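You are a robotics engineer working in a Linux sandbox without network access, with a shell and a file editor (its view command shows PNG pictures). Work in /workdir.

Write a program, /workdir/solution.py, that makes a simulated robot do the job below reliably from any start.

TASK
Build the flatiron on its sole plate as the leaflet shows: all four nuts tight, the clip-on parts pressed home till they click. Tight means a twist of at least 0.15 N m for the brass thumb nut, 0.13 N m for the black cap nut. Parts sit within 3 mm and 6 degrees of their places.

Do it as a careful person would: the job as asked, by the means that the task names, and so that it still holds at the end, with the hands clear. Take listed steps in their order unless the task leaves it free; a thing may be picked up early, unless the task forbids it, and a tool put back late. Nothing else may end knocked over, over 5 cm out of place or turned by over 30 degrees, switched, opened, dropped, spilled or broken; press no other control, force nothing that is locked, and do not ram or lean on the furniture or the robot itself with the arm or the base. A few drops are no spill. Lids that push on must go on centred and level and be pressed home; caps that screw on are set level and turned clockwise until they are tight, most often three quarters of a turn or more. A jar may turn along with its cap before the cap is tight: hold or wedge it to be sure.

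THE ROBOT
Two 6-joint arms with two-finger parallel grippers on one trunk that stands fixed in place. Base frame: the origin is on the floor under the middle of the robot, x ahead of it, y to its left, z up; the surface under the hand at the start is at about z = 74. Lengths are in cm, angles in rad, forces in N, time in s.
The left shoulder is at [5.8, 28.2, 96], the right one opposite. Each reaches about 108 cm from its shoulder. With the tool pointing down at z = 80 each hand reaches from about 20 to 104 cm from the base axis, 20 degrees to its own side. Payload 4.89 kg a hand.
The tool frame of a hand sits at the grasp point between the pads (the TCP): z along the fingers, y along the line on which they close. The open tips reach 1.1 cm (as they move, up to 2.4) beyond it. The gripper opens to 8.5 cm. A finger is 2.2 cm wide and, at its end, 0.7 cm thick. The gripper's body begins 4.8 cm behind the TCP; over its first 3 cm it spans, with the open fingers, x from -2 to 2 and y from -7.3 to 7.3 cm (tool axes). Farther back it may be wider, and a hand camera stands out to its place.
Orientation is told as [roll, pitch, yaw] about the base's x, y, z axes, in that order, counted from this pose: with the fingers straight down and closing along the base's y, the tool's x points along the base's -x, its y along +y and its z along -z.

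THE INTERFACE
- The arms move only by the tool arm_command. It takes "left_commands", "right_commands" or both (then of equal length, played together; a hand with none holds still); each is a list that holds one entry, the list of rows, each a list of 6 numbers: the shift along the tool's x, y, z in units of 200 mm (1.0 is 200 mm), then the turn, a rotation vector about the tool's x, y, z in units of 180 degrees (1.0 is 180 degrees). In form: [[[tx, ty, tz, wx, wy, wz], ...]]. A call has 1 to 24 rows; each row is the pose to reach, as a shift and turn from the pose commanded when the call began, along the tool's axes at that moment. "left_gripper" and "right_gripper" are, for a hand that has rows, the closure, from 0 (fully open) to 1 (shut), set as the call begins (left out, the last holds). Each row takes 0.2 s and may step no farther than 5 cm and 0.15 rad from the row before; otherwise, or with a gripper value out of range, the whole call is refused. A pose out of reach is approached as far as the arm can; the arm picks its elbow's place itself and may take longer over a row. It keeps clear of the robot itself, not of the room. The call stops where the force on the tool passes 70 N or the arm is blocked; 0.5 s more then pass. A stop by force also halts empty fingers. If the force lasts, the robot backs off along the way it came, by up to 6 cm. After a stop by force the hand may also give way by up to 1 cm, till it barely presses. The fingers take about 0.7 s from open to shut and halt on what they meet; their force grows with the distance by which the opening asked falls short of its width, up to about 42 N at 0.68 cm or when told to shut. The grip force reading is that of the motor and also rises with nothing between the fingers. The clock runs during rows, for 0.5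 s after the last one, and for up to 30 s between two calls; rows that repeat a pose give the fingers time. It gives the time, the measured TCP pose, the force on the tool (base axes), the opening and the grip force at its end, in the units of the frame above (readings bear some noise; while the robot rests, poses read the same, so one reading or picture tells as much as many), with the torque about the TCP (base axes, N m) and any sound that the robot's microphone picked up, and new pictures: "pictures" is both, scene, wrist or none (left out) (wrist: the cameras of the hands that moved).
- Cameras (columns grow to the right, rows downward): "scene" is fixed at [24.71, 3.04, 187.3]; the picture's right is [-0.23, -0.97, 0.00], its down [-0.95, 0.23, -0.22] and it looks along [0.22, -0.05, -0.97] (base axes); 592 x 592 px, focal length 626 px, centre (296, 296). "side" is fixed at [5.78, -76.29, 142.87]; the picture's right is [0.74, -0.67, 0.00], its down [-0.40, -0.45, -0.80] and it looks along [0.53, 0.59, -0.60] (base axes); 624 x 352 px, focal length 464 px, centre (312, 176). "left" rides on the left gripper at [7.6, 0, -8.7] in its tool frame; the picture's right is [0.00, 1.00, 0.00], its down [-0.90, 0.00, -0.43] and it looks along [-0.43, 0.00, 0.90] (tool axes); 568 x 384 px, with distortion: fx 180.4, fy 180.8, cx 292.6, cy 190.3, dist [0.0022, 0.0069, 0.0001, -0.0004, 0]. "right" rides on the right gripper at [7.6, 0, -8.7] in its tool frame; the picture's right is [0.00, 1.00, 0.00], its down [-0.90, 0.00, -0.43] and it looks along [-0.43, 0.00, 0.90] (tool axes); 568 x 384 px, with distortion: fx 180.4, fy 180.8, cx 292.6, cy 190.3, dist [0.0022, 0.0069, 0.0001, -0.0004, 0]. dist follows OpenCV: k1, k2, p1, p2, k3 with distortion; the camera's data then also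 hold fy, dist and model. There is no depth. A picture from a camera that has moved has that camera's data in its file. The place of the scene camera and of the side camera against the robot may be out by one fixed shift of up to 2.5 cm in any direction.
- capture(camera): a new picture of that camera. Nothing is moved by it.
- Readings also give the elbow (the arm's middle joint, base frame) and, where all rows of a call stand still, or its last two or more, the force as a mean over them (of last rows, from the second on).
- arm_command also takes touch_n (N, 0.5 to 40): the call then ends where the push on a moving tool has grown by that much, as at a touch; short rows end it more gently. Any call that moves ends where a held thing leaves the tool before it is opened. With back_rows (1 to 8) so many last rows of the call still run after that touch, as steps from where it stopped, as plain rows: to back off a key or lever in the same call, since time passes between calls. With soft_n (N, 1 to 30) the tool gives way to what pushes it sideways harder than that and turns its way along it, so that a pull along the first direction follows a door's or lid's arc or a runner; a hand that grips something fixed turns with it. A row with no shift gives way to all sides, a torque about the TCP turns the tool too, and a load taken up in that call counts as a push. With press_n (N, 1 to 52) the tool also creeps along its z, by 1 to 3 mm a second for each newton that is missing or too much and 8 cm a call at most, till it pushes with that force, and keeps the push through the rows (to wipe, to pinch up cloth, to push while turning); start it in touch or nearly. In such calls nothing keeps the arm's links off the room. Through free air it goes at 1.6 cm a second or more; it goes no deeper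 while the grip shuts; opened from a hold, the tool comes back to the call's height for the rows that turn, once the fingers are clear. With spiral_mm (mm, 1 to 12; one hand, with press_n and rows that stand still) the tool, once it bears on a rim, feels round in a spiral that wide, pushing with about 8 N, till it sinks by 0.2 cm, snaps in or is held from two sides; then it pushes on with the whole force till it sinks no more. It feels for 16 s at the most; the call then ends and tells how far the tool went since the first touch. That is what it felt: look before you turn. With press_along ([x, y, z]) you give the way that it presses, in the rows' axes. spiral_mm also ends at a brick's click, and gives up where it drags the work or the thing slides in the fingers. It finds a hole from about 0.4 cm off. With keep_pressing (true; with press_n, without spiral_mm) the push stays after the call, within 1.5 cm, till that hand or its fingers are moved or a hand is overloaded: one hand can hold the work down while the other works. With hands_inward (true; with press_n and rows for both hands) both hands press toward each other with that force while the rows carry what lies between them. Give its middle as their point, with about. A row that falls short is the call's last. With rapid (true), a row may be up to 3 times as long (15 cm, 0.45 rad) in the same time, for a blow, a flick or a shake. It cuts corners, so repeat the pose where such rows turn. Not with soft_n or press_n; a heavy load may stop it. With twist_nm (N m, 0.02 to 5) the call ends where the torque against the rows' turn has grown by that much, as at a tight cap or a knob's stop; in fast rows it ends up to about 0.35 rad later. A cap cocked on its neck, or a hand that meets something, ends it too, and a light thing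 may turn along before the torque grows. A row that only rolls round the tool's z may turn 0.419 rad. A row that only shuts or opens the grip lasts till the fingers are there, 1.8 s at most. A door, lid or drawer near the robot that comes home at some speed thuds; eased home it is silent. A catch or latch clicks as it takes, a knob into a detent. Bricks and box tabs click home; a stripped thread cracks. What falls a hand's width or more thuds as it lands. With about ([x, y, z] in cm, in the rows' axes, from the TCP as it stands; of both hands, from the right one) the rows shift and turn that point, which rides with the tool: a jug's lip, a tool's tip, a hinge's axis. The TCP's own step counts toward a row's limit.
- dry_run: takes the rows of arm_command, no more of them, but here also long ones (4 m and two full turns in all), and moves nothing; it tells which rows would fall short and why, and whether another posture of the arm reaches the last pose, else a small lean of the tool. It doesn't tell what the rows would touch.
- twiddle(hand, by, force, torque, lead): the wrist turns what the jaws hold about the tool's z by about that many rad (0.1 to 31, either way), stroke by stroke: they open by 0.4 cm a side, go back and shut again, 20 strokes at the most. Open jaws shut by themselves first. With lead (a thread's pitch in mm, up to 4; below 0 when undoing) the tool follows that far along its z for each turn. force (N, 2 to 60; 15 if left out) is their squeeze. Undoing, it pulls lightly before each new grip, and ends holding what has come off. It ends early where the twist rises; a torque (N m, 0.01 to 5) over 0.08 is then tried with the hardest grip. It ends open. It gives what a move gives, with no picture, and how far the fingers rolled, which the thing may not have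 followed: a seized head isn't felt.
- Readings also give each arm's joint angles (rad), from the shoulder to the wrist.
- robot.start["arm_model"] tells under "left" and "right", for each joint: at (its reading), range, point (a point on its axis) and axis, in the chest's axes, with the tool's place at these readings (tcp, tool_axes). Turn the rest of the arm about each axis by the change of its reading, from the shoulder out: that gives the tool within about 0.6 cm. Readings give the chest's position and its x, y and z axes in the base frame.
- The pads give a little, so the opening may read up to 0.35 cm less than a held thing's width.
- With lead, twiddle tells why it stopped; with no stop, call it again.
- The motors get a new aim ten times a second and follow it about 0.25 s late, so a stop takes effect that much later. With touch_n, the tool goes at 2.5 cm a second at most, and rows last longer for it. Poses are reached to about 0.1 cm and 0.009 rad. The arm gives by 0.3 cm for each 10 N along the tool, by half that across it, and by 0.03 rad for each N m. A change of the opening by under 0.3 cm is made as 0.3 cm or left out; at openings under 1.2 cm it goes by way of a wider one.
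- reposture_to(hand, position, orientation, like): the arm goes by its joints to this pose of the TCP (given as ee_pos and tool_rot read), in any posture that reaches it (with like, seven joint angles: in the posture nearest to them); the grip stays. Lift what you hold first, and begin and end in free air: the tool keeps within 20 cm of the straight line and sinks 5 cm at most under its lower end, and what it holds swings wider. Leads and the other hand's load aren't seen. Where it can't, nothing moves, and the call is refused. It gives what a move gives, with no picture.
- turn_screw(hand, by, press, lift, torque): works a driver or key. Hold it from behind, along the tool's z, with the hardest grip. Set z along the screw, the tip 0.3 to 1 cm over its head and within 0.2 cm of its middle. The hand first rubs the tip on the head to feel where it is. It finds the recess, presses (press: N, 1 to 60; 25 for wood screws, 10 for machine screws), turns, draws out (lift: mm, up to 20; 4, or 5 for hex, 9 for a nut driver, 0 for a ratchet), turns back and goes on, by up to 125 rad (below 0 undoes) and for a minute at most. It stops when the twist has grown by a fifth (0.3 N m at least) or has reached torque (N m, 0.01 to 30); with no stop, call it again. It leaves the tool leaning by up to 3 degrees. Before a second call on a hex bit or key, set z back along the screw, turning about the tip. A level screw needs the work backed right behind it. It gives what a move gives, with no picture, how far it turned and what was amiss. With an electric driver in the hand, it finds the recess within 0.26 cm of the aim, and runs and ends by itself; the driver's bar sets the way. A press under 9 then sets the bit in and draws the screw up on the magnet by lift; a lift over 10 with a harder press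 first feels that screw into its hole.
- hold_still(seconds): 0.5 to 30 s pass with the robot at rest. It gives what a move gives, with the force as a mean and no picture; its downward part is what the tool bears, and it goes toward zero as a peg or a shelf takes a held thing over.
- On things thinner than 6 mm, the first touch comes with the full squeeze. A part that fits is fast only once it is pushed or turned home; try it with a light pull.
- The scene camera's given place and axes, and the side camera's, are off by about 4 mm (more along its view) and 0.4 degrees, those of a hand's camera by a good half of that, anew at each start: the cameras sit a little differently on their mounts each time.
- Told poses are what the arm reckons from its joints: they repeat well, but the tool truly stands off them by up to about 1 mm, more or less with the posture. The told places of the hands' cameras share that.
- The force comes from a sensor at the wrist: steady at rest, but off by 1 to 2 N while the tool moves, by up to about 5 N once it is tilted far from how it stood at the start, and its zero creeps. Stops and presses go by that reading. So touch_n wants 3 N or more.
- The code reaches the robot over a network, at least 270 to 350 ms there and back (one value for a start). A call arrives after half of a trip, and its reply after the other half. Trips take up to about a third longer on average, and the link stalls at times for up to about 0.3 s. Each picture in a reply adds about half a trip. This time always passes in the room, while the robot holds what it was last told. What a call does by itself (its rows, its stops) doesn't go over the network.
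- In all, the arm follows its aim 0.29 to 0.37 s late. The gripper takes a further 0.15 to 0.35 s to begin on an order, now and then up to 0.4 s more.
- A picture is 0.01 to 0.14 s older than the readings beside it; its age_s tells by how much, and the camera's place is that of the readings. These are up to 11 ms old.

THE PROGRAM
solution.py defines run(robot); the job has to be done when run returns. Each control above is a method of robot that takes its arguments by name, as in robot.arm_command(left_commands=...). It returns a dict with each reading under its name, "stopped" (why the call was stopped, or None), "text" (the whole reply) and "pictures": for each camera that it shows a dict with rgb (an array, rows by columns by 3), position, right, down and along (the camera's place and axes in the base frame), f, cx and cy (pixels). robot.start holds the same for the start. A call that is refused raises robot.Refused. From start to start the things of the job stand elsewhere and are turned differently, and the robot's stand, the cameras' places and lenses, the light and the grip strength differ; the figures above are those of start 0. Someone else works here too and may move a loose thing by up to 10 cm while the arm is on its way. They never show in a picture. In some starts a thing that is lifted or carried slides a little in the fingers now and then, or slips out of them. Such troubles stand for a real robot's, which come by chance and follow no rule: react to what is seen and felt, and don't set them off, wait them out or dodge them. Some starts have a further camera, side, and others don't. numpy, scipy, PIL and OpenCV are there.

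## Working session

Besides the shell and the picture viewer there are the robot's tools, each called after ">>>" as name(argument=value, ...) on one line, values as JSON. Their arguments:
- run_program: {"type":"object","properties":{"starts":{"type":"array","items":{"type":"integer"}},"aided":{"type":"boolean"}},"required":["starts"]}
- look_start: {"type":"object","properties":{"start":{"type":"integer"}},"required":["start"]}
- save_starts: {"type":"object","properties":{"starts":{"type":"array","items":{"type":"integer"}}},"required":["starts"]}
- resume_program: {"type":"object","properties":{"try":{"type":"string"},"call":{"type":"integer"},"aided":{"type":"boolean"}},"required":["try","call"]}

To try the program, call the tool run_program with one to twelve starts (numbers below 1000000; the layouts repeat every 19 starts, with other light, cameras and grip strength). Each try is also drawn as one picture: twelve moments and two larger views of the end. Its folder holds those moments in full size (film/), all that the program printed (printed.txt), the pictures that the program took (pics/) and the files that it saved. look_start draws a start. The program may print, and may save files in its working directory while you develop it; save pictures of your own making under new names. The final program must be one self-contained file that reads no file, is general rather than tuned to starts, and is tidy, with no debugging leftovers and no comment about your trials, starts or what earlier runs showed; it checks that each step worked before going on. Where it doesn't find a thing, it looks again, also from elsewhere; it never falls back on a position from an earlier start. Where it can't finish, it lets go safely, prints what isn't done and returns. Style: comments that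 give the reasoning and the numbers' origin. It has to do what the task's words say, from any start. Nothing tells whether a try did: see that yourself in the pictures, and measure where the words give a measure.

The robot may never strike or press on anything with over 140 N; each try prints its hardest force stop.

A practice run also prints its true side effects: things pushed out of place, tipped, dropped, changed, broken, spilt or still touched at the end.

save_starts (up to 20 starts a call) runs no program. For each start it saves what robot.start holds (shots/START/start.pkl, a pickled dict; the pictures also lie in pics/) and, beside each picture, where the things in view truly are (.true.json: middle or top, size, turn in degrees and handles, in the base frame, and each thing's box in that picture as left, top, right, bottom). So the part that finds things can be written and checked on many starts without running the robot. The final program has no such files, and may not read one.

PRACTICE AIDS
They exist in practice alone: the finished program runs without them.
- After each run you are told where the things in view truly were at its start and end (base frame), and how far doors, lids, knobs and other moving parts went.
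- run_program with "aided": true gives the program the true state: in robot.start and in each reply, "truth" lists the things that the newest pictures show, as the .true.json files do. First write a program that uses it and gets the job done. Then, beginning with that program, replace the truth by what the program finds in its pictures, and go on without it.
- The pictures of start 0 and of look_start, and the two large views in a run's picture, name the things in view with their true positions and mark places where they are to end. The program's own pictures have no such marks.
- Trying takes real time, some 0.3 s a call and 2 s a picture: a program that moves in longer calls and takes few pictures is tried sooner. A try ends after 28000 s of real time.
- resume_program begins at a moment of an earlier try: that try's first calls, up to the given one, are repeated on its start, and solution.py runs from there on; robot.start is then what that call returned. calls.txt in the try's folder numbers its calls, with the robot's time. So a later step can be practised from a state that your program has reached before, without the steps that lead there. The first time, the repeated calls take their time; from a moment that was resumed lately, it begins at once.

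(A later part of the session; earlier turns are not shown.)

```bash
cd /workdir; cat src/d_find.py | sed -n 1,400p
```

```text
# ----------------------------------------------------------------------------
# Finding parts: silhouettes on a chart of colour likeness first, then edges
# ----------------------------------------------------------------------------

class Thing:
    """A part where it was last seen."""

    def __init__(self, kind, T, score=1.0):
        self.kind, self.T, self.score = kind, T, score

    @property
    def centre(self):
        return carry(self.T, self.kind.shape.middle)

    @property
    def cloud(self):
        return carry(self.T, self.kind.shape.cloud)

    @property
    def screen(self):
        return self.kind.shape, self.T

    def distance(self, other):
        return self.kind.shape.distance(carry(inv(self.T), other.cloud)).min()

    def lies_on(self, other):
        """Whether this part would be lifted along with the other one."""
        if other is self or self.distance(other) > 0.6:
            return False
        cloud = carry(inv(self.T), other.cloud)
        inside = [self.kind.shape.distance(cloud + z * self.T[2, :3]) < -0.1 for z in (0, 0.6, 1.2, 1.8)]
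        return np.any(inside, axis=0).sum() > 2 * inside[0].sum() + 3


class Ground:
    """The heights of what a part may rest on, in cells of 0.25 cm."""

    def __init__(self, board, things=()):
        self.board = board
        self.heights = np.full((480, 640), TABLE_TOP, np.float32)
        pieces = [carry(board, p) for p in BOARD.shape.pieces + FITTINGS.pieces]
        for points in pieces:
            outline = cv2.convexHull(self.cells(points)[:, ::-1].astype(np.int32))
            cv2.fillConvexPoly(self.heights, outline, float(points[:, 2].max()))
        self.heights[:4 * 18] = 81  # the beam that bears the robot's arms
        if things:
            cloud = np.vstack([thing.cloud for thing in things])
            np.maximum.at(self.heights, tuple(self.cells(cloud).T), cloud[:, 2])
            self.heights = cv2.morphologyEx(self.heights, cv2.MORPH_CLOSE, np.ones((3, 3)))
        self.widened = {0: self.heights}

    def cells(self, points):
        return np.clip(np.rint(points[..., :2] * 4 + (0, 320)).astype(int), 0, (479, 639))

    def under(self, points, margin=0):
        """The greatest height within a margin of each point."""
        if margin not in self.widened:
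            disc = cv2.getStructuringElement(cv2.MORPH_ELLIPSE, (int(8 * margin) + 1,) * 2)
            self.widened[margin] = cv2.dilate(self.heights, disc)
        cells = self.cells(points)
        return self.widened[margin][cells[..., 0], cells[..., 1]]

    def is_flat(self, points):
        return self.under(points, 0.5).max() - self.under(points).min() < 0.1

    def overlap(self, points, margin=0):
        """How far the points would have to be lifted to be clear; below 0 if they are."""
        return (self.under(points, margin) - points[:, 2]).max()

    def headroom(self, points):
        """The lift that lets the points pass safely, also over a part 3.5 cm high that someone has moved."""
        return max(self.overlap(points, 2.0) + 1.5, BOARD_TOP + 4.2 - points[:, 2].min())

    def settle(self, shape, T, tips=(0.05, 0.1, 0.17, 0.25, 0.35, 0.48, 0.6)):
        """The pose in which the part comes to rest here: tipped whichever way lets its weight sink lowest."""
        turns = [(0, 0, 0)] + [(t * np.cos(a), t * np.sin(a), 0) for t in tips for a in np.arange(12) * PI / 6]
        turns = Rotation.from_rotvec(turns).as_matrix()
        centre = carry(T, shape.centroid)
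        points = carry(T, shape.points[::len(shape.points) // 250 + 1]) - centre
        points = points @ turns.transpose(0, 2, 1) + centre
        lifts = (self.under(points) - points[..., 2]).max(1)
        best = np.argmin(lifts + 0.1 * np.arccos(np.minimum(turns[:, 2, 2], 1)))
        return pose(centre + lifts[best] * EZ, turns[best]) @ pose(-centre) @ T


def chart_step(kind):
    return 0.4 if kind.large else 0.2


@functools.cache
def silhouettes(kind, rest):
    """For each heading of a part lying in that way: its turn, and per paint a kernel that weighs the
    silhouette against a rim about it."""
    shape, step, lying = kind.shape, chart_step(kind), kind.rests[rest]
    half = int(shape.radius / step) + 5
    standing = abs(lying[2, 2]) > 0.5
    count = 36 if kind.large else 24 if shape.radius > 1.5 else 12
    if standing:
        count = 1 if kind.spin == 0 or kind is DIAL else count // kind.spin
    found = []
    for k in range(count):
        turn = turned(z=k * 2 * PI / count / (max(kind.spin, 1) if standing else 1)) @ lying
        owner = np.zeros((8 * half + 4,) * 2, np.uint8)
        pieces = [carry(turn, points - shape.middle) for points in shape.pieces]
        for n in np.argsort([points[:, 2].max() for points in pieces]):
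            cells = 4 * (pieces[n][:, 1::-1] / step + half) + 1.5
            outline = cv2.convexHull(np.rint(cells).astype(np.int32))
            cv2.fillConvexPoly(owner, outline, min(int(n) + 1, len(kind.paints)))
        masks = [cv2.resize(np.float32(owner == n + 1), (2 * half + 1,) * 2, interpolation=cv2.INTER_AREA)
                 for n in range(len(kind.paints))]
        kernels = []
        for mask in masks:
            rim = cv2.dilate(mask, cv2.getStructuringElement(cv2.MORPH_ELLIPSE, (7, 7))) - mask
            kernels.append((mask / mask.sum() - rim / rim.sum()) / len(masks))
        found.append((turn, kernels))
    return found


def standing_out(view, paint, board):
    """The likeness to a paint, less what the bare board or the table round it has anyway."""
    like = view.likeness(paint)
    grid = np.mgrid[-19.5:20:1.5, -46.5:47:1.5, 0:1].reshape(3, -1).T
    beyond = np.maximum(np.abs(grid[:, 0]) - 17, np.abs(grid[:, 1]) - 43)
    levels = []
    for points in (grid[beyond < 0], grid[beyond > 1.5]):
        points = carry(board, points)
        points = points[view.sees(points)]
        levels.append(np.median(lookup(like, view.project(points))) if len(points) > 5 else 0)
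    off_board = view.uncovered([(BOARD.shape, board)], grown=1)
    return like - np.float32(levels[0] + (levels[1] - levels[0]) * off_board)


class Charts:
    """Lays the views' likeness to a kind's paints out flat, near the top of its bulk, and matches silhouettes."""

    def __init__(self, kind, views, ground, known):
        self.kind, self.views, self.ground = kind, views, ground
        self.free = [np.pad(view.uncovered(known)[1:-1, 1:-1], 1) for view in views]
        self.images = [[standing_out(view, paint, ground.board) for paint in kind.paints] for view in views]

    def matches(self, rest, centre, half):
        """The cells about a centre, and one by one each silhouette's turn and its match at those cells."""
        kind, step = self.kind, chart_step(self.kind)
        border = len(silhouettes(kind, rest)[0][1][0]) // 2
        ticks = [c + step * np.arange(-n, n + 1) for c, n in zip(centre, np.int32(np.divide(half, step)) + border)]
        heights = carry(kind.rests[rest], kind.shape.corners - kind.shape.centroid)[:, 2]
        z = BOARD_TOP + max(min(np.ptp(heights), -2 * heights.min()), 1.4) - 0.4
        cells = np.stack(np.meshgrid(*ticks, z, indexing='ij'), -1)[:, :, 0]
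        raised = self.ground.under(cells) - BOARD_TOP
        cells[..., 2] += raised * (raised > 1)  # a part may have fallen on the iron
        weight = np.zeros(cells.shape[:2], np.float32)
        total = np.array([weight] * len(kind.paints))
        for view, free, images in zip(self.views, self.free, self.images):
            # Steep views count most, as they depend least on the height.
            height = view.eye[2] - z
            reach = np.array([-1.2, 1.2]) * height
            near = tuple(slice(*np.searchsorted(t, e + reach)) for t, e in zip(ticks, view.eye))
            uv = view.project(cells[near])
            seen = lookup(free, uv) * (height ** 2 / np.square(cells[near] - view.eye).sum(-1)) ** 2
            total[:, near[0], near[1]] += [seen * lookup(image, uv) for image in images]
            weight[near] += seen
        charts = total / np.maximum(weight, 0.25)
        inner = (slice(border, -border),) * 2
        return cells[inner], ((turn, sum(cv2.filter2D(c, -1, k) for c, k in zip(charts, kernels))[inner])
                              for turn, kernels in silhouettes(kind, rest))

    def peaks(self, centre, half, count):
        """The places where some silhouette matches best, each with how well."""
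        best = 0
        for rest in range(len(self.kind.rests)):
            cells, matches = self.matches(rest, centre, half)
            best = functools.reduce(np.maximum, (match for _, match in matches), best)
        places = []
        while len(places) < count and best.max() > 0.06:
            place = cells[np.unravel_index(best.argmax(), best.shape)][:2]
            places.append((place, best.max()))
            best[norm(cells[..., :2] - place, axis=2) < min(self.kind.shape.radius + 0.6, 4)] = 0
        return places


def nearest_views(views, point, count=3):
    showing = [view for view in views if view.sees(point[None], 10)[0]] or views
    return sorted(showing, key=lambda view: norm(view.eye - point))[:count]


def about_middle(kind, T, turn):
    return T @ pose(kind.shape.middle) @ turn @ pose(-kind.shape.middle)


def dial_turned(T, views):
    """The dial's pose turned so that its dots lie on the white ones seen, and how clearly they show."""
    angles = np.arange(180) * PI / 90
    circle = carry(T, np.c_[1.25 * np.cos(angles), 1.25 * np.sin(angles), np.full(180, 1.3)])
    if not any((view.eye - circle[0]) @ T[:3, 2] > 0 for view in views):
        return T, 0.0
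    light = sum(lookup(view.tones[..., 0], view.project(circle)) * view.sees(circle) for view in views) / len(views)
    dots = sum(np.abs(wrapped(angles + 0.56 * k)) < (0.1 + k / 60) / 1.25 for k in range(10))
    match = [np.roll(dots - dots.mean(), k) @ light / dots.sum() for k in range(180)]
    return T @ turned(z=angles[np.argmax(match)]), max(match)


def first_guesses(charts, place, views):
    """Poses on the ground near a place whose silhouettes match: the best few, and the best for each way to lie."""
    kind, ground = charts.kind, charts.ground
    found = []
    for rest in range(len(kind.rests)):
        cells, matches = charts.matches(rest, place, (1.7, 1.7) if kind.large else (0.7, 0.7))
        starts = []
        # The silhouette of a squat part says little about its heading, so all are tried.
        for turn, match in sorted(matches, key=lambda m: -m[1].max())[:4 if kind.shape.radius > 1.3 else 12]:
            T = pose(cells[np.unravel_index(match.argmax(), match.shape)]) @ turn @ pose(-kind.shape.middle)
            starts.append(ground.settle(kind.shape, T))
            if gap(T, starts[-1])[1] > 0.15:
                starts.append(ground.settle(kind.shape, T, tips=()))
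        slid = sorted((slide(kind, T, views, 0.8 if kind.large else 0.5) for T in starts), key=lambda s: -s[1])
        found += [(T, share + (k == 0)) for k, (T, share) in enumerate(slid)]
    return [T for T, _ in sorted(found, key=lambda f: -f[1])[:7]]


def identify(charts, place, known, guess=None):
    """The part's best pose near a place. One view gives no height, so then it keeps to the ground.

    With an earlier guess to be checked, the search is thorough: it also tries other tilts and heights.
    """
    kind, ground, views = charts.kind, charts.ground, nearest_views(charts.views, np.r_[place, SOLE_TOP])
    views = [view.behind((shape, T) for shape, T in known
                         if shape in (COVER.shape, HANDLE.shape, PRESSURE_PLATE.shape, DECK.shape, HEATER.shape)
                         and norm(T[:2, 3] - place) < 18) for view in views]

    def fitted(T, reaches=(5, 3, 2)):
        flat = ground.is_flat(carry(T, kind.shape.corners)) and gap(spun(kind, T), levelled(kind, T))[1] < 0.06
        slack = (0.05, 0.05, 0.5, 1, 1, 0.01) if len(views) < 2 else FLAT if flat else FREE
        T = fit(kind, T, views, slack, reaches)
        return Thing(kind, T, agreement(kind, T, views))

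    def merit(thing):
        # True holes and screws have a contrast of 0.3 to 1.4, plain faces one of less than 0.2.
        contrasts = mark_contrast(kind, thing.T, views) if kind.two_faced and kind is not DIAL else []
        return thing.score + sum(np.clip(contrast - 0.2, -0.1, 0.1) for contrast in contrasts)

    def right_way_up(thing):
        """Turned over, a part may have much the same silhouette: only holes, screws or dots tell."""
        twins = [thing.T, about_middle(kind, thing.T, UPSIDE_DOWN)]
        if kind is DIAL:
            top, clear = max((dial_turned(T, views) for T in twins), key=lambda found: found[1])
            return fitted(top if clear > 0.1 else min(twins, key=lambda T: T[2, 2]), (3, 2))
        return max(thing, fitted(twins[1], (3, 2)), key=merit) if kind.two_faced else thing

    things = [fitted(T) for T in first_guesses(charts, place, views)]
    best = max(things, key=lambda thing: thing.score)
    if guess is None:
        return nut_topped(trued(right_way_up(best), views, ground), ground.board, 0)
    tilt = 0.12 if kind.large else 0.45
    steps = np.diag([tilt, tilt, 0.5 * tilt, 0.4, 0.4, 0.5])
    others = [nudged(best.T, best.centre, np.eye(3), step) for step in (*steps, *-steps)]
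    things += map(fitted, [guess] + others + first_guesses(charts, best.centre[:2], views))
    return nut_topped(trued(max(map(right_way_up, things), key=merit), views, ground), ground.board, guess[:3, 2])


def nut_topped(thing, board, earlier):
    """A brass nut's faces look alike, yet its thread starts from one only. Its top is taken to face as it did
    earlier, or else upward, or away from the board over whose edge it has toppled."""
    outward = unit((thing.centre - board[:3, 3]) * (1 / 17 ** 2, 1 / 43 ** 2, 0))
    if thing.kind is BRASS_NUT and thing.T[:3, 2] @ (4 * earlier + EZ + 0.5 * outward) < 0:
        thing.T = about_middle(BRASS_NUT, thing.T, UPSIDE_DOWN)
    return thing


def spun(kind, T):
    """A round part turned about its own axis until its y is level."""
    if kind is FUSE:
        return T @ turned(x=np.arctan2(-T[2, 1], T[2, 2]))
    return T if kind.spin else T @ turned(z=heading(T[2]))


def levelled(kind, T):
    """The nearest pose in which the part would lie on a level top."""
    T = spun(kind, T)
    up = max((T[:3, :3] @ (rest @ twin)[2, :3] for rest in kind.rests for twin in kind.twins), key=lambda v: v[2])
    tilt = unit(np.cross(up, EZ)) * np.arccos(min(up[2], 1))
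    return nudged(T, carry(T, kind.shape.middle), np.eye(3), np.r_[tilt, 0, 0, 0])


def trued(thing, views, ground):
    """The thing laid exactly level, unless the views tell of a tilt; on flat ground they must do so clearly."""
    kind = thing.kind
    free = spun(kind, fit(kind, thing.T, views, FREE, (3, 2)) if len(views) > 1 else thing.T)
    level = fit(kind, levelled(kind, thing.T), views, FLAT, (3, 2))
    free, level = (Thing(kind, T, agreement(kind, T, views)) for T in (free, level))
    share = 0.75 if ground.is_flat(level.cloud) else 0.92 if gap(free.T, level.T)[1] < 0.28 else 1.1
    thing = level if level.score > share * free.score else free
    thing.T = shifted(thing.T, max(0, ground.under(thing.cloud).min() - thing.cloud[:, 2].min()) * EZ)
    return thing


def locate(kind, views, centre, half, ground, known, count):
    """Candidates for a part within half (x, y) of a centre, best first. Known things are left out."""
    charts = Charts(kind, views, ground, known)
    places = charts.peaks(centre, half, count)
    found = [(identify(charts, place, known), match) for k, (place, match) in enumerate(places)
             if match > 0.45 * places[0][1] or k < count - 2]
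    return [thing for thing, match in sorted(found, key=lambda f: -f[0].score * f[1] ** 0.5)]


def find_all(kinds, views, ground, fixed, mistakes):
    """One thing for each entry of kinds, as far as they show on the board or on the table round it.

    Large parts go first, and clear cases before doubtful ones; what is found no longer counts for
    the rest, so that no nut is found in the dial and no terminal block in the handle. Decoys, places
    where a part was sought in vain, and the iron's top are left out until all else has failed.
    """
    things = []
    for large, least in itertools.product((True, False), (0.6, 0.35, 0.25)):
        for kind in dict.fromkeys(kinds):
            wanted = kinds.count(kind) - sum(thing.kind is kind for thing in things)
            if kind.large != large or not wanted:
                continue
            if least > 0.3:
                known = [thing.screen for thing in things + fixed + [m for m in mistakes if m.kind is kind]]
                known += [(shape, ground.board) for shape in (BEYOND, DECOYS.get(kind)) if shape]
            else:
                known = [thing.screen for thing in things + fixed if large or not thing.kind.large]
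            found = locate(kind, views, ground.board[:2, 3] + (1, 2), (24, 50), ground, known, wanted + 3)
            things += [thing for thing in found[:wanted] if thing.score > least]
    return things


def find_sheet(views, images, corner, across, up, xs, ys):
    """The place and heading at which a flat rectangle's rim is brightest inside against outside, or None."""
    size = norm(across), norm(up)
    u, v = np.mgrid[-1.5:size[0] + 2:1.5, -1.5:size[1] + 2:1.5].reshape(2, -1) - 0.01
    depth = np.minimum(np.minimum(u, size[0] - u), np.minimum(v, size[1] - v))
    points = corner + np.outer(u, unit(across)) + np.outer(v, unit(up))
    bands = points[(depth > 0.7) & (depth < 3)][::3], points[depth < -0.7][::3]
    places = np.stack(np.meshgrid(xs, ys, 0), -1).reshape(-1, 1, 3)
    free = [np.pad(view.uncovered([], 9)[1:-1, 1:-1], 1) for view in views]
    layers = [np.dstack([image * mask, mask]) for image, mask in zip(images, free)]

    def brightness(points):
        total = sum(lookup(layer, view.project(points)) for view, layer in zip(views, layers))
        return (total[..., 0] / np.maximum(total[..., 1], 1)).mean(1)

    best, found = 0.1, None
    for yaw in np.arange(-0.24, 0.25, 0.06):
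        inside, outside = (brightness(places + carry(turned(z=yaw), band)) for band in bands)
        match = inside - outside
        if match.max() > best:
            best, found = match.max(), pose(places[match.argmax(), 0], (0, 0, yaw))
    return found


def find_board(views):
    images = [view.likeness('wood') for view in views]
    T = find_sheet(views, images, np.array([-17, -43, BOARD_TOP]), 34 * EX, 86 * EY, range(40, 85), range(-30, 31, 2))
    return None if T is None else fit(BOARD, shifted(T, BOARD_TOP * EZ), views, LEVEL, (8, 5, 3, 2))


def find_leaflet(views, board):
    """The leaflet is the patch of thin dark lines behind the board. Unseen, it is taken to stand close by."""
    images = []
    for view in views:
        lines = cv2.morphologyEx(view.tones[..., 0].copy(), cv2.MORPH_BLACKHAT, np.ones((5, 5)))
        lines *= view.uncovered([(BOARD.shape, shifted(board, (2.5, 0, 0)))], 9)
        images.append(cv2.morphologyEx(np.minimum(lines / 0.15, 1) ** 2, cv2.MORPH_CLOSE, np.ones((15, 15))))
    T = find_sheet(views, images, np.array([0.4, -20.5, TABLE_TOP + 0.8]), 41 * EY, np.array([12.7, 0, 25]),
                   board[0, 3] + np.arange(17, 36), board[1, 3] + np.arange(-30, 31, 2))
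    return shifted(board, (20, 0, TABLE_TOP - BOARD_TOP)) if T is None else shifted(T, TABLE_TOP * EZ)
```

```bash
cd /workdir; cat src/c_view.py | sed -n 1,260p
```

```text
# ----------------------------------------------------------------------------
# Pictures, and fitting shapes to their edges
# ----------------------------------------------------------------------------

# Brightness and two colour differences. Colour counts double, as shadows change it less.
CHANNELS = np.array([[1 / 3, 1 / 3, 1 / 3], [2, -2, 0], [1, 1, -2]], np.float32)


# Colours are told as the logarithms of brightness, red over green and green over blue, each less
# that of the board's wood in the same picture, which takes out exposure and cast. For each paint:
# its top faces, its side faces, and the spread about them.
TONES = np.array([[1 / 3, 1 / 3, 1 / 3], [1, -1, 0], [0, 1, -1]], np.float32)
PAINTS = {
    'wood': ((0, 0, 0), (-0.5, 0, 0), (0.3, 0.04, 0.06)),
    'copper': ((0.0, 0.045, 0.16), (-0.3, 0.03, 0.12), (0.3, 0.03, 0.055)),
    'brass': ((-0.15, 0.05, 0.58), (-0.75, 0.18, 0.75), (0.42, 0.08, 0.17)),
    'black': ((-0.75, -0.21, -0.36), (-1.0, -0.085, -0.19), (0.23, 0.05, 0.06)),
    'dotted': ((-0.75, -0.21, -0.36), (-1.1, -0.1, -0.22), (0.27, 0.05, 0.06)),
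    'iron': ((-0.16, -0.21, -0.34), (-0.5, -0.18, -0.3), (0.16, 0.04, 0.05)),
    'slate': ((0, -0.23, -0.38), (-0.35, -0.21, -0.34), (0.16, 0.03, 0.04)),
    'steel': ((0.28, -0.21, -0.33), (0.5, -0.21, -0.33), (0.13, 0.035, 0.045)),
    'cream': ((0.56, -0.2, -0.28), (0.12, -0.165, -0.24), (0.14, 0.035, 0.05)),
    'china': ((0.72, -0.22, -0.33), (0.1, -0.15, -0.26), (0.11, 0.035, 0.05)),
    'orange': ((0, 0.36, 0.31), (-0.3, 0.36, 0.35), (0.2, 0.07, 0.12)),
    'red': ((-0.28, 0.9, -0.24), (-0.65, 0.85, -0.05), (0.25, 0.2, 0.11)),
    'green': ((-0.07, -0.76, 0), (-0.45, -0.72, 0.06), (0.25, 0.14, 0.08)),
    'blue': ((-0.16, -0.49, -0.74), (-0.6, -0.36, -0.66), (0.2, 0.08, 0.1)),
}
PATTERNS = {'copper': 9, 'dotted': 5}  # pixels of zigzag or white dot that have to be bridged


def lookup(image, uv):
    """The image's values at pixel positions given in an array of any shape."""
    size = uv.shape[:-1] + image.shape[2:]
    if not uv.size:
        return np.zeros(size)
    grid = uv.reshape(-1, uv.shape[-2], 2).astype(np.float32)
    return cv2.remap(image, grid, None, cv2.INTER_LINEAR, borderMode=cv2.BORDER_REPLICATE).reshape(size)


@functools.cache
def straightened(size, focal, centre, lens):
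    """For each pixel, where a camera without distortion would show it."""
    K = np.array([[focal[0], 0, centre[0]], [0, focal[1], centre[1]], [0, 0, 1]])
    pixels = np.indices(size, np.float32)[::-1].reshape(2, -1).T
    return cv2.undistortPoints(pixels[:, None], K, np.array(lens), P=K).reshape(*size, 2)


class View:
    """A picture with its camera's pose. `screens` are (shape, pose) pairs that may hide things."""

    def __init__(self, picture, camera, screens=()):
        self.rgb = np.asarray(picture['rgb'], np.float32)
        self.focal = np.array([picture['f'], picture.get('fy', picture['f'])])
        self.centre = np.array([picture['cx'], picture['cy']]) - 0.5
        self.lens = picture.get('dist', np.zeros(5))
        self.camera = camera
        self.screens = list(screens)
        self.tones = np.log(self.rgb + 8) @ TONES.T
        self.wood = self.find_wood()
        self.likenesses = {}

    def find_wood(self):
        """The board's tone: the commonest one among the pixels of a brownish hue."""
        tones = cv2.resize(self.tones, None, fx=0.2, fy=0.2, interpolation=cv2.INTER_AREA).reshape(-1, 3)
        wood = np.array([4.55, 0.26, 0.41], np.float32)
        for reach in (0.16, 0.08, 0.06):
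            near = (norm(tones[:, 1:] - wood[1:], axis=1) < reach) & (tones[:, 0] > 3.6)
            if near.sum() > 20:
                wood = np.median(tones[near], axis=0)
        return wood

    def behind(self, screens):
        """The same picture with more screens."""
        view = copy.copy(self)
        view.screens = self.screens + list(screens)
        return view

    def likeness(self, *paints):
        """A picture of how well each pixel goes with any of the paints, from 0 to 1."""
        for paint in set(paints) - set(self.likenesses):
            for earlier in set(self.likenesses) - set(paints):
                del self.likenesses[earlier]
            top, side, spread = np.array(PAINTS[paint], np.float32)
            misfits = (np.square(self.tones - (self.wood + tone)) @ spread ** -2 for tone in (top, side))
            like = np.maximum(*(w / (1 + m / 8) ** 2 for w, m in zip((1, 0.6), misfits)))
            self.likenesses[paint] = cv2.morphologyEx(like, cv2.MORPH_CLOSE, np.ones((PATTERNS.get(paint, 1),) * 2))
        return functools.reduce(np.maximum, (self.likenesses[paint] for paint in paints))

    @property
    def eye(self):
        return self.camera[:3, 3]

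    def project(self, points):
        q = (points - self.eye) @ self.camera[:3, :3]
        xy = q[..., :2] / np.maximum(q[..., 2:], 0.1)
        x, y = np.clip(xy[..., 0], -2, 2), np.clip(xy[..., 1], -2, 2)
        k1, k2, p1, p2, _ = self.lens
        r2 = np.minimum(x * x + y * y, 4)  # the lens model holds only within the picture
        skew = np.stack([2 * p1 * x * y + p2 * (r2 + 2 * x * x), p1 * (r2 + 2 * y * y) + 2 * p2 * x * y], -1)
        return (xy * (1 + k1 * r2 + k2 * r2 * r2)[..., None] + skew) * self.focal + self.centre

    def uncovered(self, shapes, grown=3):
        """A mask that is 0 where the screens and these further (shape, pose) pairs show."""
        mask = np.ones(self.rgb.shape[:2], np.float32)
        for shape, T in self.screens + list(shapes):
            for points in shape.pieces:
                points = carry(inv(self.camera) @ T, points)
                depth = points[:, 2]
                if depth.min() < 3:  # cut off what lies behind the camera
                    a, b = np.nonzero((depth < 3)[:, None] & (depth >= 3))
                    s = ((3 - depth[a]) / (depth[b] - depth[a]))[:, None]
                    points = np.vstack([points[depth >= 3], points[a] * (1 - s) + points[b] * s])
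                if len(points):
                    pixels = points[:, :2] / points[:, 2:] * self.focal + self.centre
                    cv2.fillConvexPoly(mask, cv2.convexHull(np.rint(pixels).astype(np.int32)), 0)
        mask = lookup(mask, straightened(mask.shape, *map(tuple, (self.focal, self.centre, self.lens))))
        return cv2.erode(mask, np.ones((grown, grown)))

    def sees(self, points, border=3):
        uv = self.project(points)
        ok = ((uv > border) & (uv < np.array(self.rgb.shape[1::-1]) - 1 - border)).all(1)
        for shape, T in self.screens:
            if ok.any():
                back = inv(T)
                ok[ok] = ~shape.hides(carry(back, points[ok]), carry(back, self.eye), 0.08)
        return ok


class Edges:
    """For each sample of a shape that shows in the views, the edge strength across it (half-pixel steps)."""

    def __init__(self, kind, T, views, reach):
        span = np.arange(-2 * reach - 4, 2 * reach + 5) / 2
        found = zip(*(self.read(kind, T, view, span) for view in views))
        self.index, self.outline, self.points, self.slope, self.length, profile, like = map(np.concatenate, found)
        change = profile[:, 4:] + profile[:, 3:-1] - profile[:, 1:-3] - profile[:, :-4]
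        level = profile[:, :, 0].mean(1, keepdims=True) + 20
        sign = kind.shape.sign[self.index, None]
        e = np.where(sign == 0, norm(change, axis=2), np.maximum(-sign * change[..., 0], 0)) / level / 2
        lo, mid, hi = e[:, :-2], e[:, 1:-1], e[:, 2:]
        self.offsets = span[3:-3] + 0.25 * np.clip((hi - lo) / np.maximum(2 * mid - lo - hi, 1e-6), -1, 1)
        # Grain and the board's figure stay below a contrast of about 0.12.
        self.clear = mid ** 2 / (mid ** 2 + 0.12 ** 2) * (mid >= lo) * (mid > hi)
        # An outline counts fully only with the part's own colour 1.5 pixels inside it.
        self.clear *= np.where(self.outline[:, None], np.minimum(0.25 + 1.8 * like[:, :-6], 1), 1)
        self.appeal = self.clear * mid ** 0.3

    @staticmethod
    def read(kind, T, view, span):
        """Index, outline flag, place, pixels outward per cm of shift, length and profiles of the samples."""
        shape = kind.shape
        i, outline = shape.seen_from(carry(inv(T), view.eye))
        points = carry(T, shape.points[i])
        ok = view.sees(points)
        i, outline, points = i[ok], outline[ok], points[ok]
        uv = view.project(points[:, None] + 0.01 * np.eye(4, 3, -1))
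        slope = (uv[:, 1:] - uv[:, :1]) / 0.01
        along = np.einsum('ij,ijk->ik', shape.steps[i] @ T[:3, :3].T, slope)
        length = np.minimum(norm(along, axis=1), 4.0)
        along = unit(along)
        across = along[:, ::-1] * [1, -1]
        slope = np.einsum('ijk,ik->ij', slope, across)
        side = np.where((slope * (shape.outward[i] @ T[:3, :3].T)).sum(1) < 0, -1, 1)[:, None]
        line = uv[:, :1] + span[:, None] * (side * across)[:, None]
        profile = lookup(view.rgb, line + np.multiply.outer([-1, 0, 1], along)[:, :, None]).mean(0) @ CHANNELS.T
        return i, outline, points, side * slope, length, profile, lookup(view.likeness(*kind.paints), line)

    def nearest(self, width, expected=0.0):
        """Offset (pixels) and clearness (0 to 1) of the best edge near where each sample is expected."""
        miss = (self.offsets - np.reshape(expected, (-1, 1))) / width
        best = np.argmax(self.appeal / (1 + miss ** 2), axis=1)
        rows = np.arange(len(best))
        return self.offsets[rows, best], self.clear[rows, best]

    def support(self):
        """How well the picture bears out each sample, from 0 to 1."""
        return (self.clear * np.exp(-(self.offsets / 0.9) ** 2)).max(1)

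    def motion(self, centre, axes):
        """Pixels outward for each turn about the axes through the centre, and for each shift along them."""
        return np.c_[np.cross(self.points - centre, self.slope) @ axes, self.slope @ axes]


# How far a fit may move a pose: three turns (rad), then three shifts (cm).
FREE = (0.5, 0.5, 0.5, 1, 1, 1)
FLAT = (1e-4, 1e-4, 0.5, 1, 1, 0.2)
LEVEL = (1e-4, 1e-4, 0.5, 1, 1, 1e-3)


def nudged(T, centre, axes, step):
    return pose(centre + axes @ step[3:], axes @ step[:3]) @ pose(-centre) @ T


def trust(miss, width):
    """Weight of a pixel of edge; stray edges get next to none."""
    return 1 / (1 + (2 * miss / width) ** 2) ** 2


def fit(kind, T, views, slack=FREE, reaches=(6, 3, 2), axes=np.eye(3)):
    """Moves the pose until the shape's edges lie on those in the views, searching ever closer."""
    stiffness = np.diag(1 / np.square(slack))
    moved = np.zeros(6)
    for reach in reaches:
        edges = Edges(kind, T, views, reach)
        centre = carry(T, kind.shape.middle)
        J = edges.motion(centre, axes)
        step = np.zeros(6)
        for width in reach * np.array([0.9, 0.65, 0.45]):
            offset, clear = edges.nearest(width, J @ step)
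            weight = clear * edges.length * trust(offset - J @ step, width) / width
            step = np.linalg.solve(J.T @ (J * weight[:, None]) + stiffness, J.T @ (weight * offset) - stiffness @ moved)
        T = nudged(T, centre, axes, step)
        moved += step
    return T


def slide(kind, T, views, far, reach=10):
    """Tries a grid of shifts and small turns and gives the pose under which most edges are met, and their share."""
    edges = Edges(kind, T, views, reach)
    if not edges.outline.any():
        return T, 0.0
    centre = carry(T, kind.shape.middle)
    some = slice(None, None, len(edges.index) // 150 + 1)
    shifts = np.linspace(-far, far, 9)
    turns = (-0.1, -0.05, 0, 0.05, 0.1) if kind.large else (0,)
    lifts = (-0.5, -0.25, 0, 0.25, 0.5) if len(views) > 1 else (0,)
    steps = np.stack(np.meshgrid(0, 0, turns, shifts, shifts, lifts), -1).reshape(-1, 6)
    near = cv2.dilate(edges.clear[some], np.ones((1, 3)))
    near = np.pad(cv2.blur(near, (3, 1)), ((0, 0), (1, 1)))
    columns = np.rint(2 * edges.motion(centre, np.eye(3))[some] @ steps.T).astype(int) + near.shape[1] // 2
    length = edges.length[some]
    met = length @ np.take_along_axis(near, np.clip(columns, 0, near.shape[1] - 1), 1) / length.sum()
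    return nudged(T, centre, np.eye(3), steps[met.argmax()]), met.max()


def mark_contrast(kind, T, views):
    """For each view of a hole or screw, how much darker or yellower it is than the face round it."""
    contrasts = []
    for view, (loop, normal, _) in itertools.product(views, kind.shape.marks):
        middle = loop.mean(0)
        inner, outer = (carry(T, middle + s * (loop - middle)) for s in (0.45, 1.5))
        if unit(view.eye - inner[0]) @ T[:3, :3] @ normal > 0.3 and view.sees(outer).all():
            tones = [np.median(lookup(view.tones, view.project(points)), axis=0) for points in (inner, outer)]
            contrasts.append((tones[1] - tones[0]) @ (1, 0, -1))
    return contrasts


def agreement(kind, T, views):
    """The share of the outline that the views bear out; holes and creases add to it or take from it."""
    edges = Edges(kind, T, views, 2)
    support, outline = edges.support(), edges.outline
    marks = kind.shape.sign[edges.index] != 0
    gain = np.where(outline, support, np.where(marks, support - 0.35, 0.5 * (support - 0.2)))
    return gain @ edges.length / (edges.length[outline].sum() + 3)
```

```bash
cd /workdir; cat lg.sh; grep -n "pop\|snap" runs/021_start131/log.txt | cut -c1-260 | head -30; echo; grep -n "pop\|snap" runs/021_start114/log.txt | cut -c1-260 | head -30
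```

```text
#!/bin/bash
# lg.sh RUN [from-line]: compact log
cat runs/$1*/log.txt | sed -E "s/stops so far: [0-9]+, the hardest at [0-9]+ N ?\\|? ?//" | grep -v "{} -> .*\] $" | grep -v "_gripper': " | sed -E "s/stopped in row ([0-9]+) \([a-z]+ hand\): the force on the tool changed by as much as was asked[^|]*/TOUCH row \1/; s/'press_along': \[[^]]*\]//; s/arm_command //; s/'hand': '[a-z]+', //; s/^ +/  /" | tail -n +${2:-1} | cut -c1-${W:-330}
115:      [319 978s] arm_command {'press_n': 22, 'press_along': [np.float64(0.006999942833473392), np.float64(0.009999588339250376), np.float64(0.9999255017416917)]} -> [67.63, 4.08, 80.0] w=3.39 F=[-4.1, -3.7, 20.4] M=[-0.04, 0.23, 0.0] heard: snap
136:      [356 1053s] arm_command {'press_n': 52, 'press_along': [np.float64(-0.0), np.float64(-0.006999942833473391), np.float64(0.9999755001000414)]} -> [65.33, -0.68, 80.17] w=0.0 F=[-9.3, 4.6, 52.7] M=[0.17, 0.01, 0.02] heard: snap
162:      [403 1158s] arm_command {'press_n': 52, 'press_along': [np.float64(0.011999712002073594), np.float64(-0.0019998546684909238), np.float64(0.999926001008661)]} -> [67.55, -2.65, 79.75] w=2.59 F=[-6.8, -3.8, 50.4] M=[-0.17, 0.39, 0.04] heard: snap
249:      [600 1890s] arm_command {'press_n': 11, 'press_along': [np.float64(0.024997395914712332), np.float64(0.002999058050235313), np.float64(0.9996830176852535)], 'spiral_mm': 3} -> [67.33, -2.75, 82.6] w=3.99 F=[0.4, 0.2, 0.9] M=[-0.07, 0.02, 0.03] the le
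253:      [603 1899s] arm_command {'press_n': 52, 'press_along': [np.float64(0.023997696066354296), np.float64(0.013995510996385184), np.float64(0.9996140436465752)]} -> [67.46, -2.74, 82.07] w=3.99 F=[-8.0, 4.8, 51.4] M=[-0.16, 0.71, -0.08] heard: snap, snap
254:      [604 1901s] arm_command {} -> [67.3, -2.72, 82.19] w=3.99 F=[3.7, -1.6, 10.3] M=[-0.16, -0.19, 0.0] heard: pop
269:      [632 1961s] arm_command {'press_n': 22, 'press_along': [np.float64(0.004999979166692707), np.float64(0.004999916667083332), np.float64(0.9999750002083327)]} -> [67.57, -1.88, 86.26] w=2.8 F=[-4.9, -3.1, 20.6] M=[-0.01, 0.05, -0.04] heard: snap
285:      [661 2021s] arm_command {'press_n': 22, 'press_along': [np.float64(0.0019999986666669333), np.float64(0.003999981333365866), np.float64(0.9999900000273332)]} -> [67.68, -9.23, 87.92] w=1.36 F=[-5.0, 3.3, 21.3] M=[0.04, 0.01, 0.05] heard: snap
354:      [860 2472s] arm_command {'press_n': 11, 'press_along': [np.float64(-0.013999542671148512), np.float64(0.003999597340789809), np.float64(0.9998940023953091)], 'spiral_mm': 3} -> [67.62, 5.95, 83.61] w=5.39 F=[-0.7, -0.9, 2.4] M=[0.18, -0.11, -0.01] th
377:      [907 2571s] arm_command {'press_n': 22, 'press_along': [np.float64(-0.011999712002073592), np.float64(0.0019998546684909238), np.float64(0.9999260010086608)]} -> [67.6, 3.94, 88.05] w=1.57 F=[-0.6, -0.9, 22.2] M=[0.1, 0.04, -0.06] heard: snap

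109:      [310 954s] arm_command {'press_n': 22, 'press_along': [np.float64(0.011999712002073594), np.float64(0.0069994388436373026), np.float64(0.999903502728009)]} -> [57.43, 3.87, 80.03] w=3.4 F=[-3.6, 0.5, 22.5] M=[-0.23, 0.22, -0.03] heard: snap
131:      [346 1026s] arm_command {'press_n': 52, 'press_along': [np.float64(0.01199971200207359), np.float64(-0.0069994388436373026), np.float64(0.999903502728009)]} -> [55.32, -0.64, 80.15] w=0.0 F=[-8.2, 4.7, 50.9] M=[0.24, 0.33, 0.01] heard: snap
161:      [432 1211s] arm_command {'press_n': 52, 'press_along': [np.float64(0.04997916927067833), np.float64(0.004993730494703749), np.float64(0.9987377760427205)]} -> [57.43, -2.77, 79.78] w=2.6 F=[-6.2, 4.2, 51.1] M=[0.28, 0.33, 0.0] heard: snap
294:      [784 2287s] arm_command {'press_n': 52, 'press_along': [np.float64(0.0349928546043362), np.float64(1.734723475976807e-18), np.float64(0.9993875625234888)]} -> [57.54, -2.67, 82.1] w=3.96 F=[-4.9, 3.4, 50.5] M=[0.04, 0.58, 0.05] heard: snap
319:      [831 2385s] arm_command {'press_n': 52, 'press_along': [np.float64(-0.003999989333341867), np.float64(4.336808689942018e-19), np.float64(0.9999920000106666)]} -> [57.65, -1.8, 85.5] w=2.76 F=[-6.9, 3.4, 48.0] M=[0.02, 0.27, 0.06] heard: snap
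337:      [862 2454s] arm_command {'press_n': 11, 'press_along': [np.float64(0.004999979166692708), np.float64(3.3881317890172014e-21), np.float64(0.9999875000260416)], 'spiral_mm': 3} -> [57.73, -9.15, 87.89] w=1.36 F=[-1.5, 0.5, 0.8] M=[-0.07, -0.17, -0.01] 
369:      [925 2599s] arm_command {'press_n': 22, 'press_along': [np.float64(-0.041987653089047866), np.float64(-0.002997349892909569), np.float64(0.9991136336181652)]} -> [57.71, 5.99, 83.61] w=5.4 F=[-6.1, -4.5, 21.2] M=[0.01, 0.01, -0.04] heard: snap
403:      [991 2744s] arm_command {'press_n': 22, 'press_along': [np.float64(0.0019999986666669337), np.float64(-0.0019999946666709335), np.float64(0.9999960000053336)]} -> [57.67, 4.08, 88.0] w=1.48 F=[-5.3, -0.2, 22.5] M=[0.09, 0.14, 0.0] heard: snap
```

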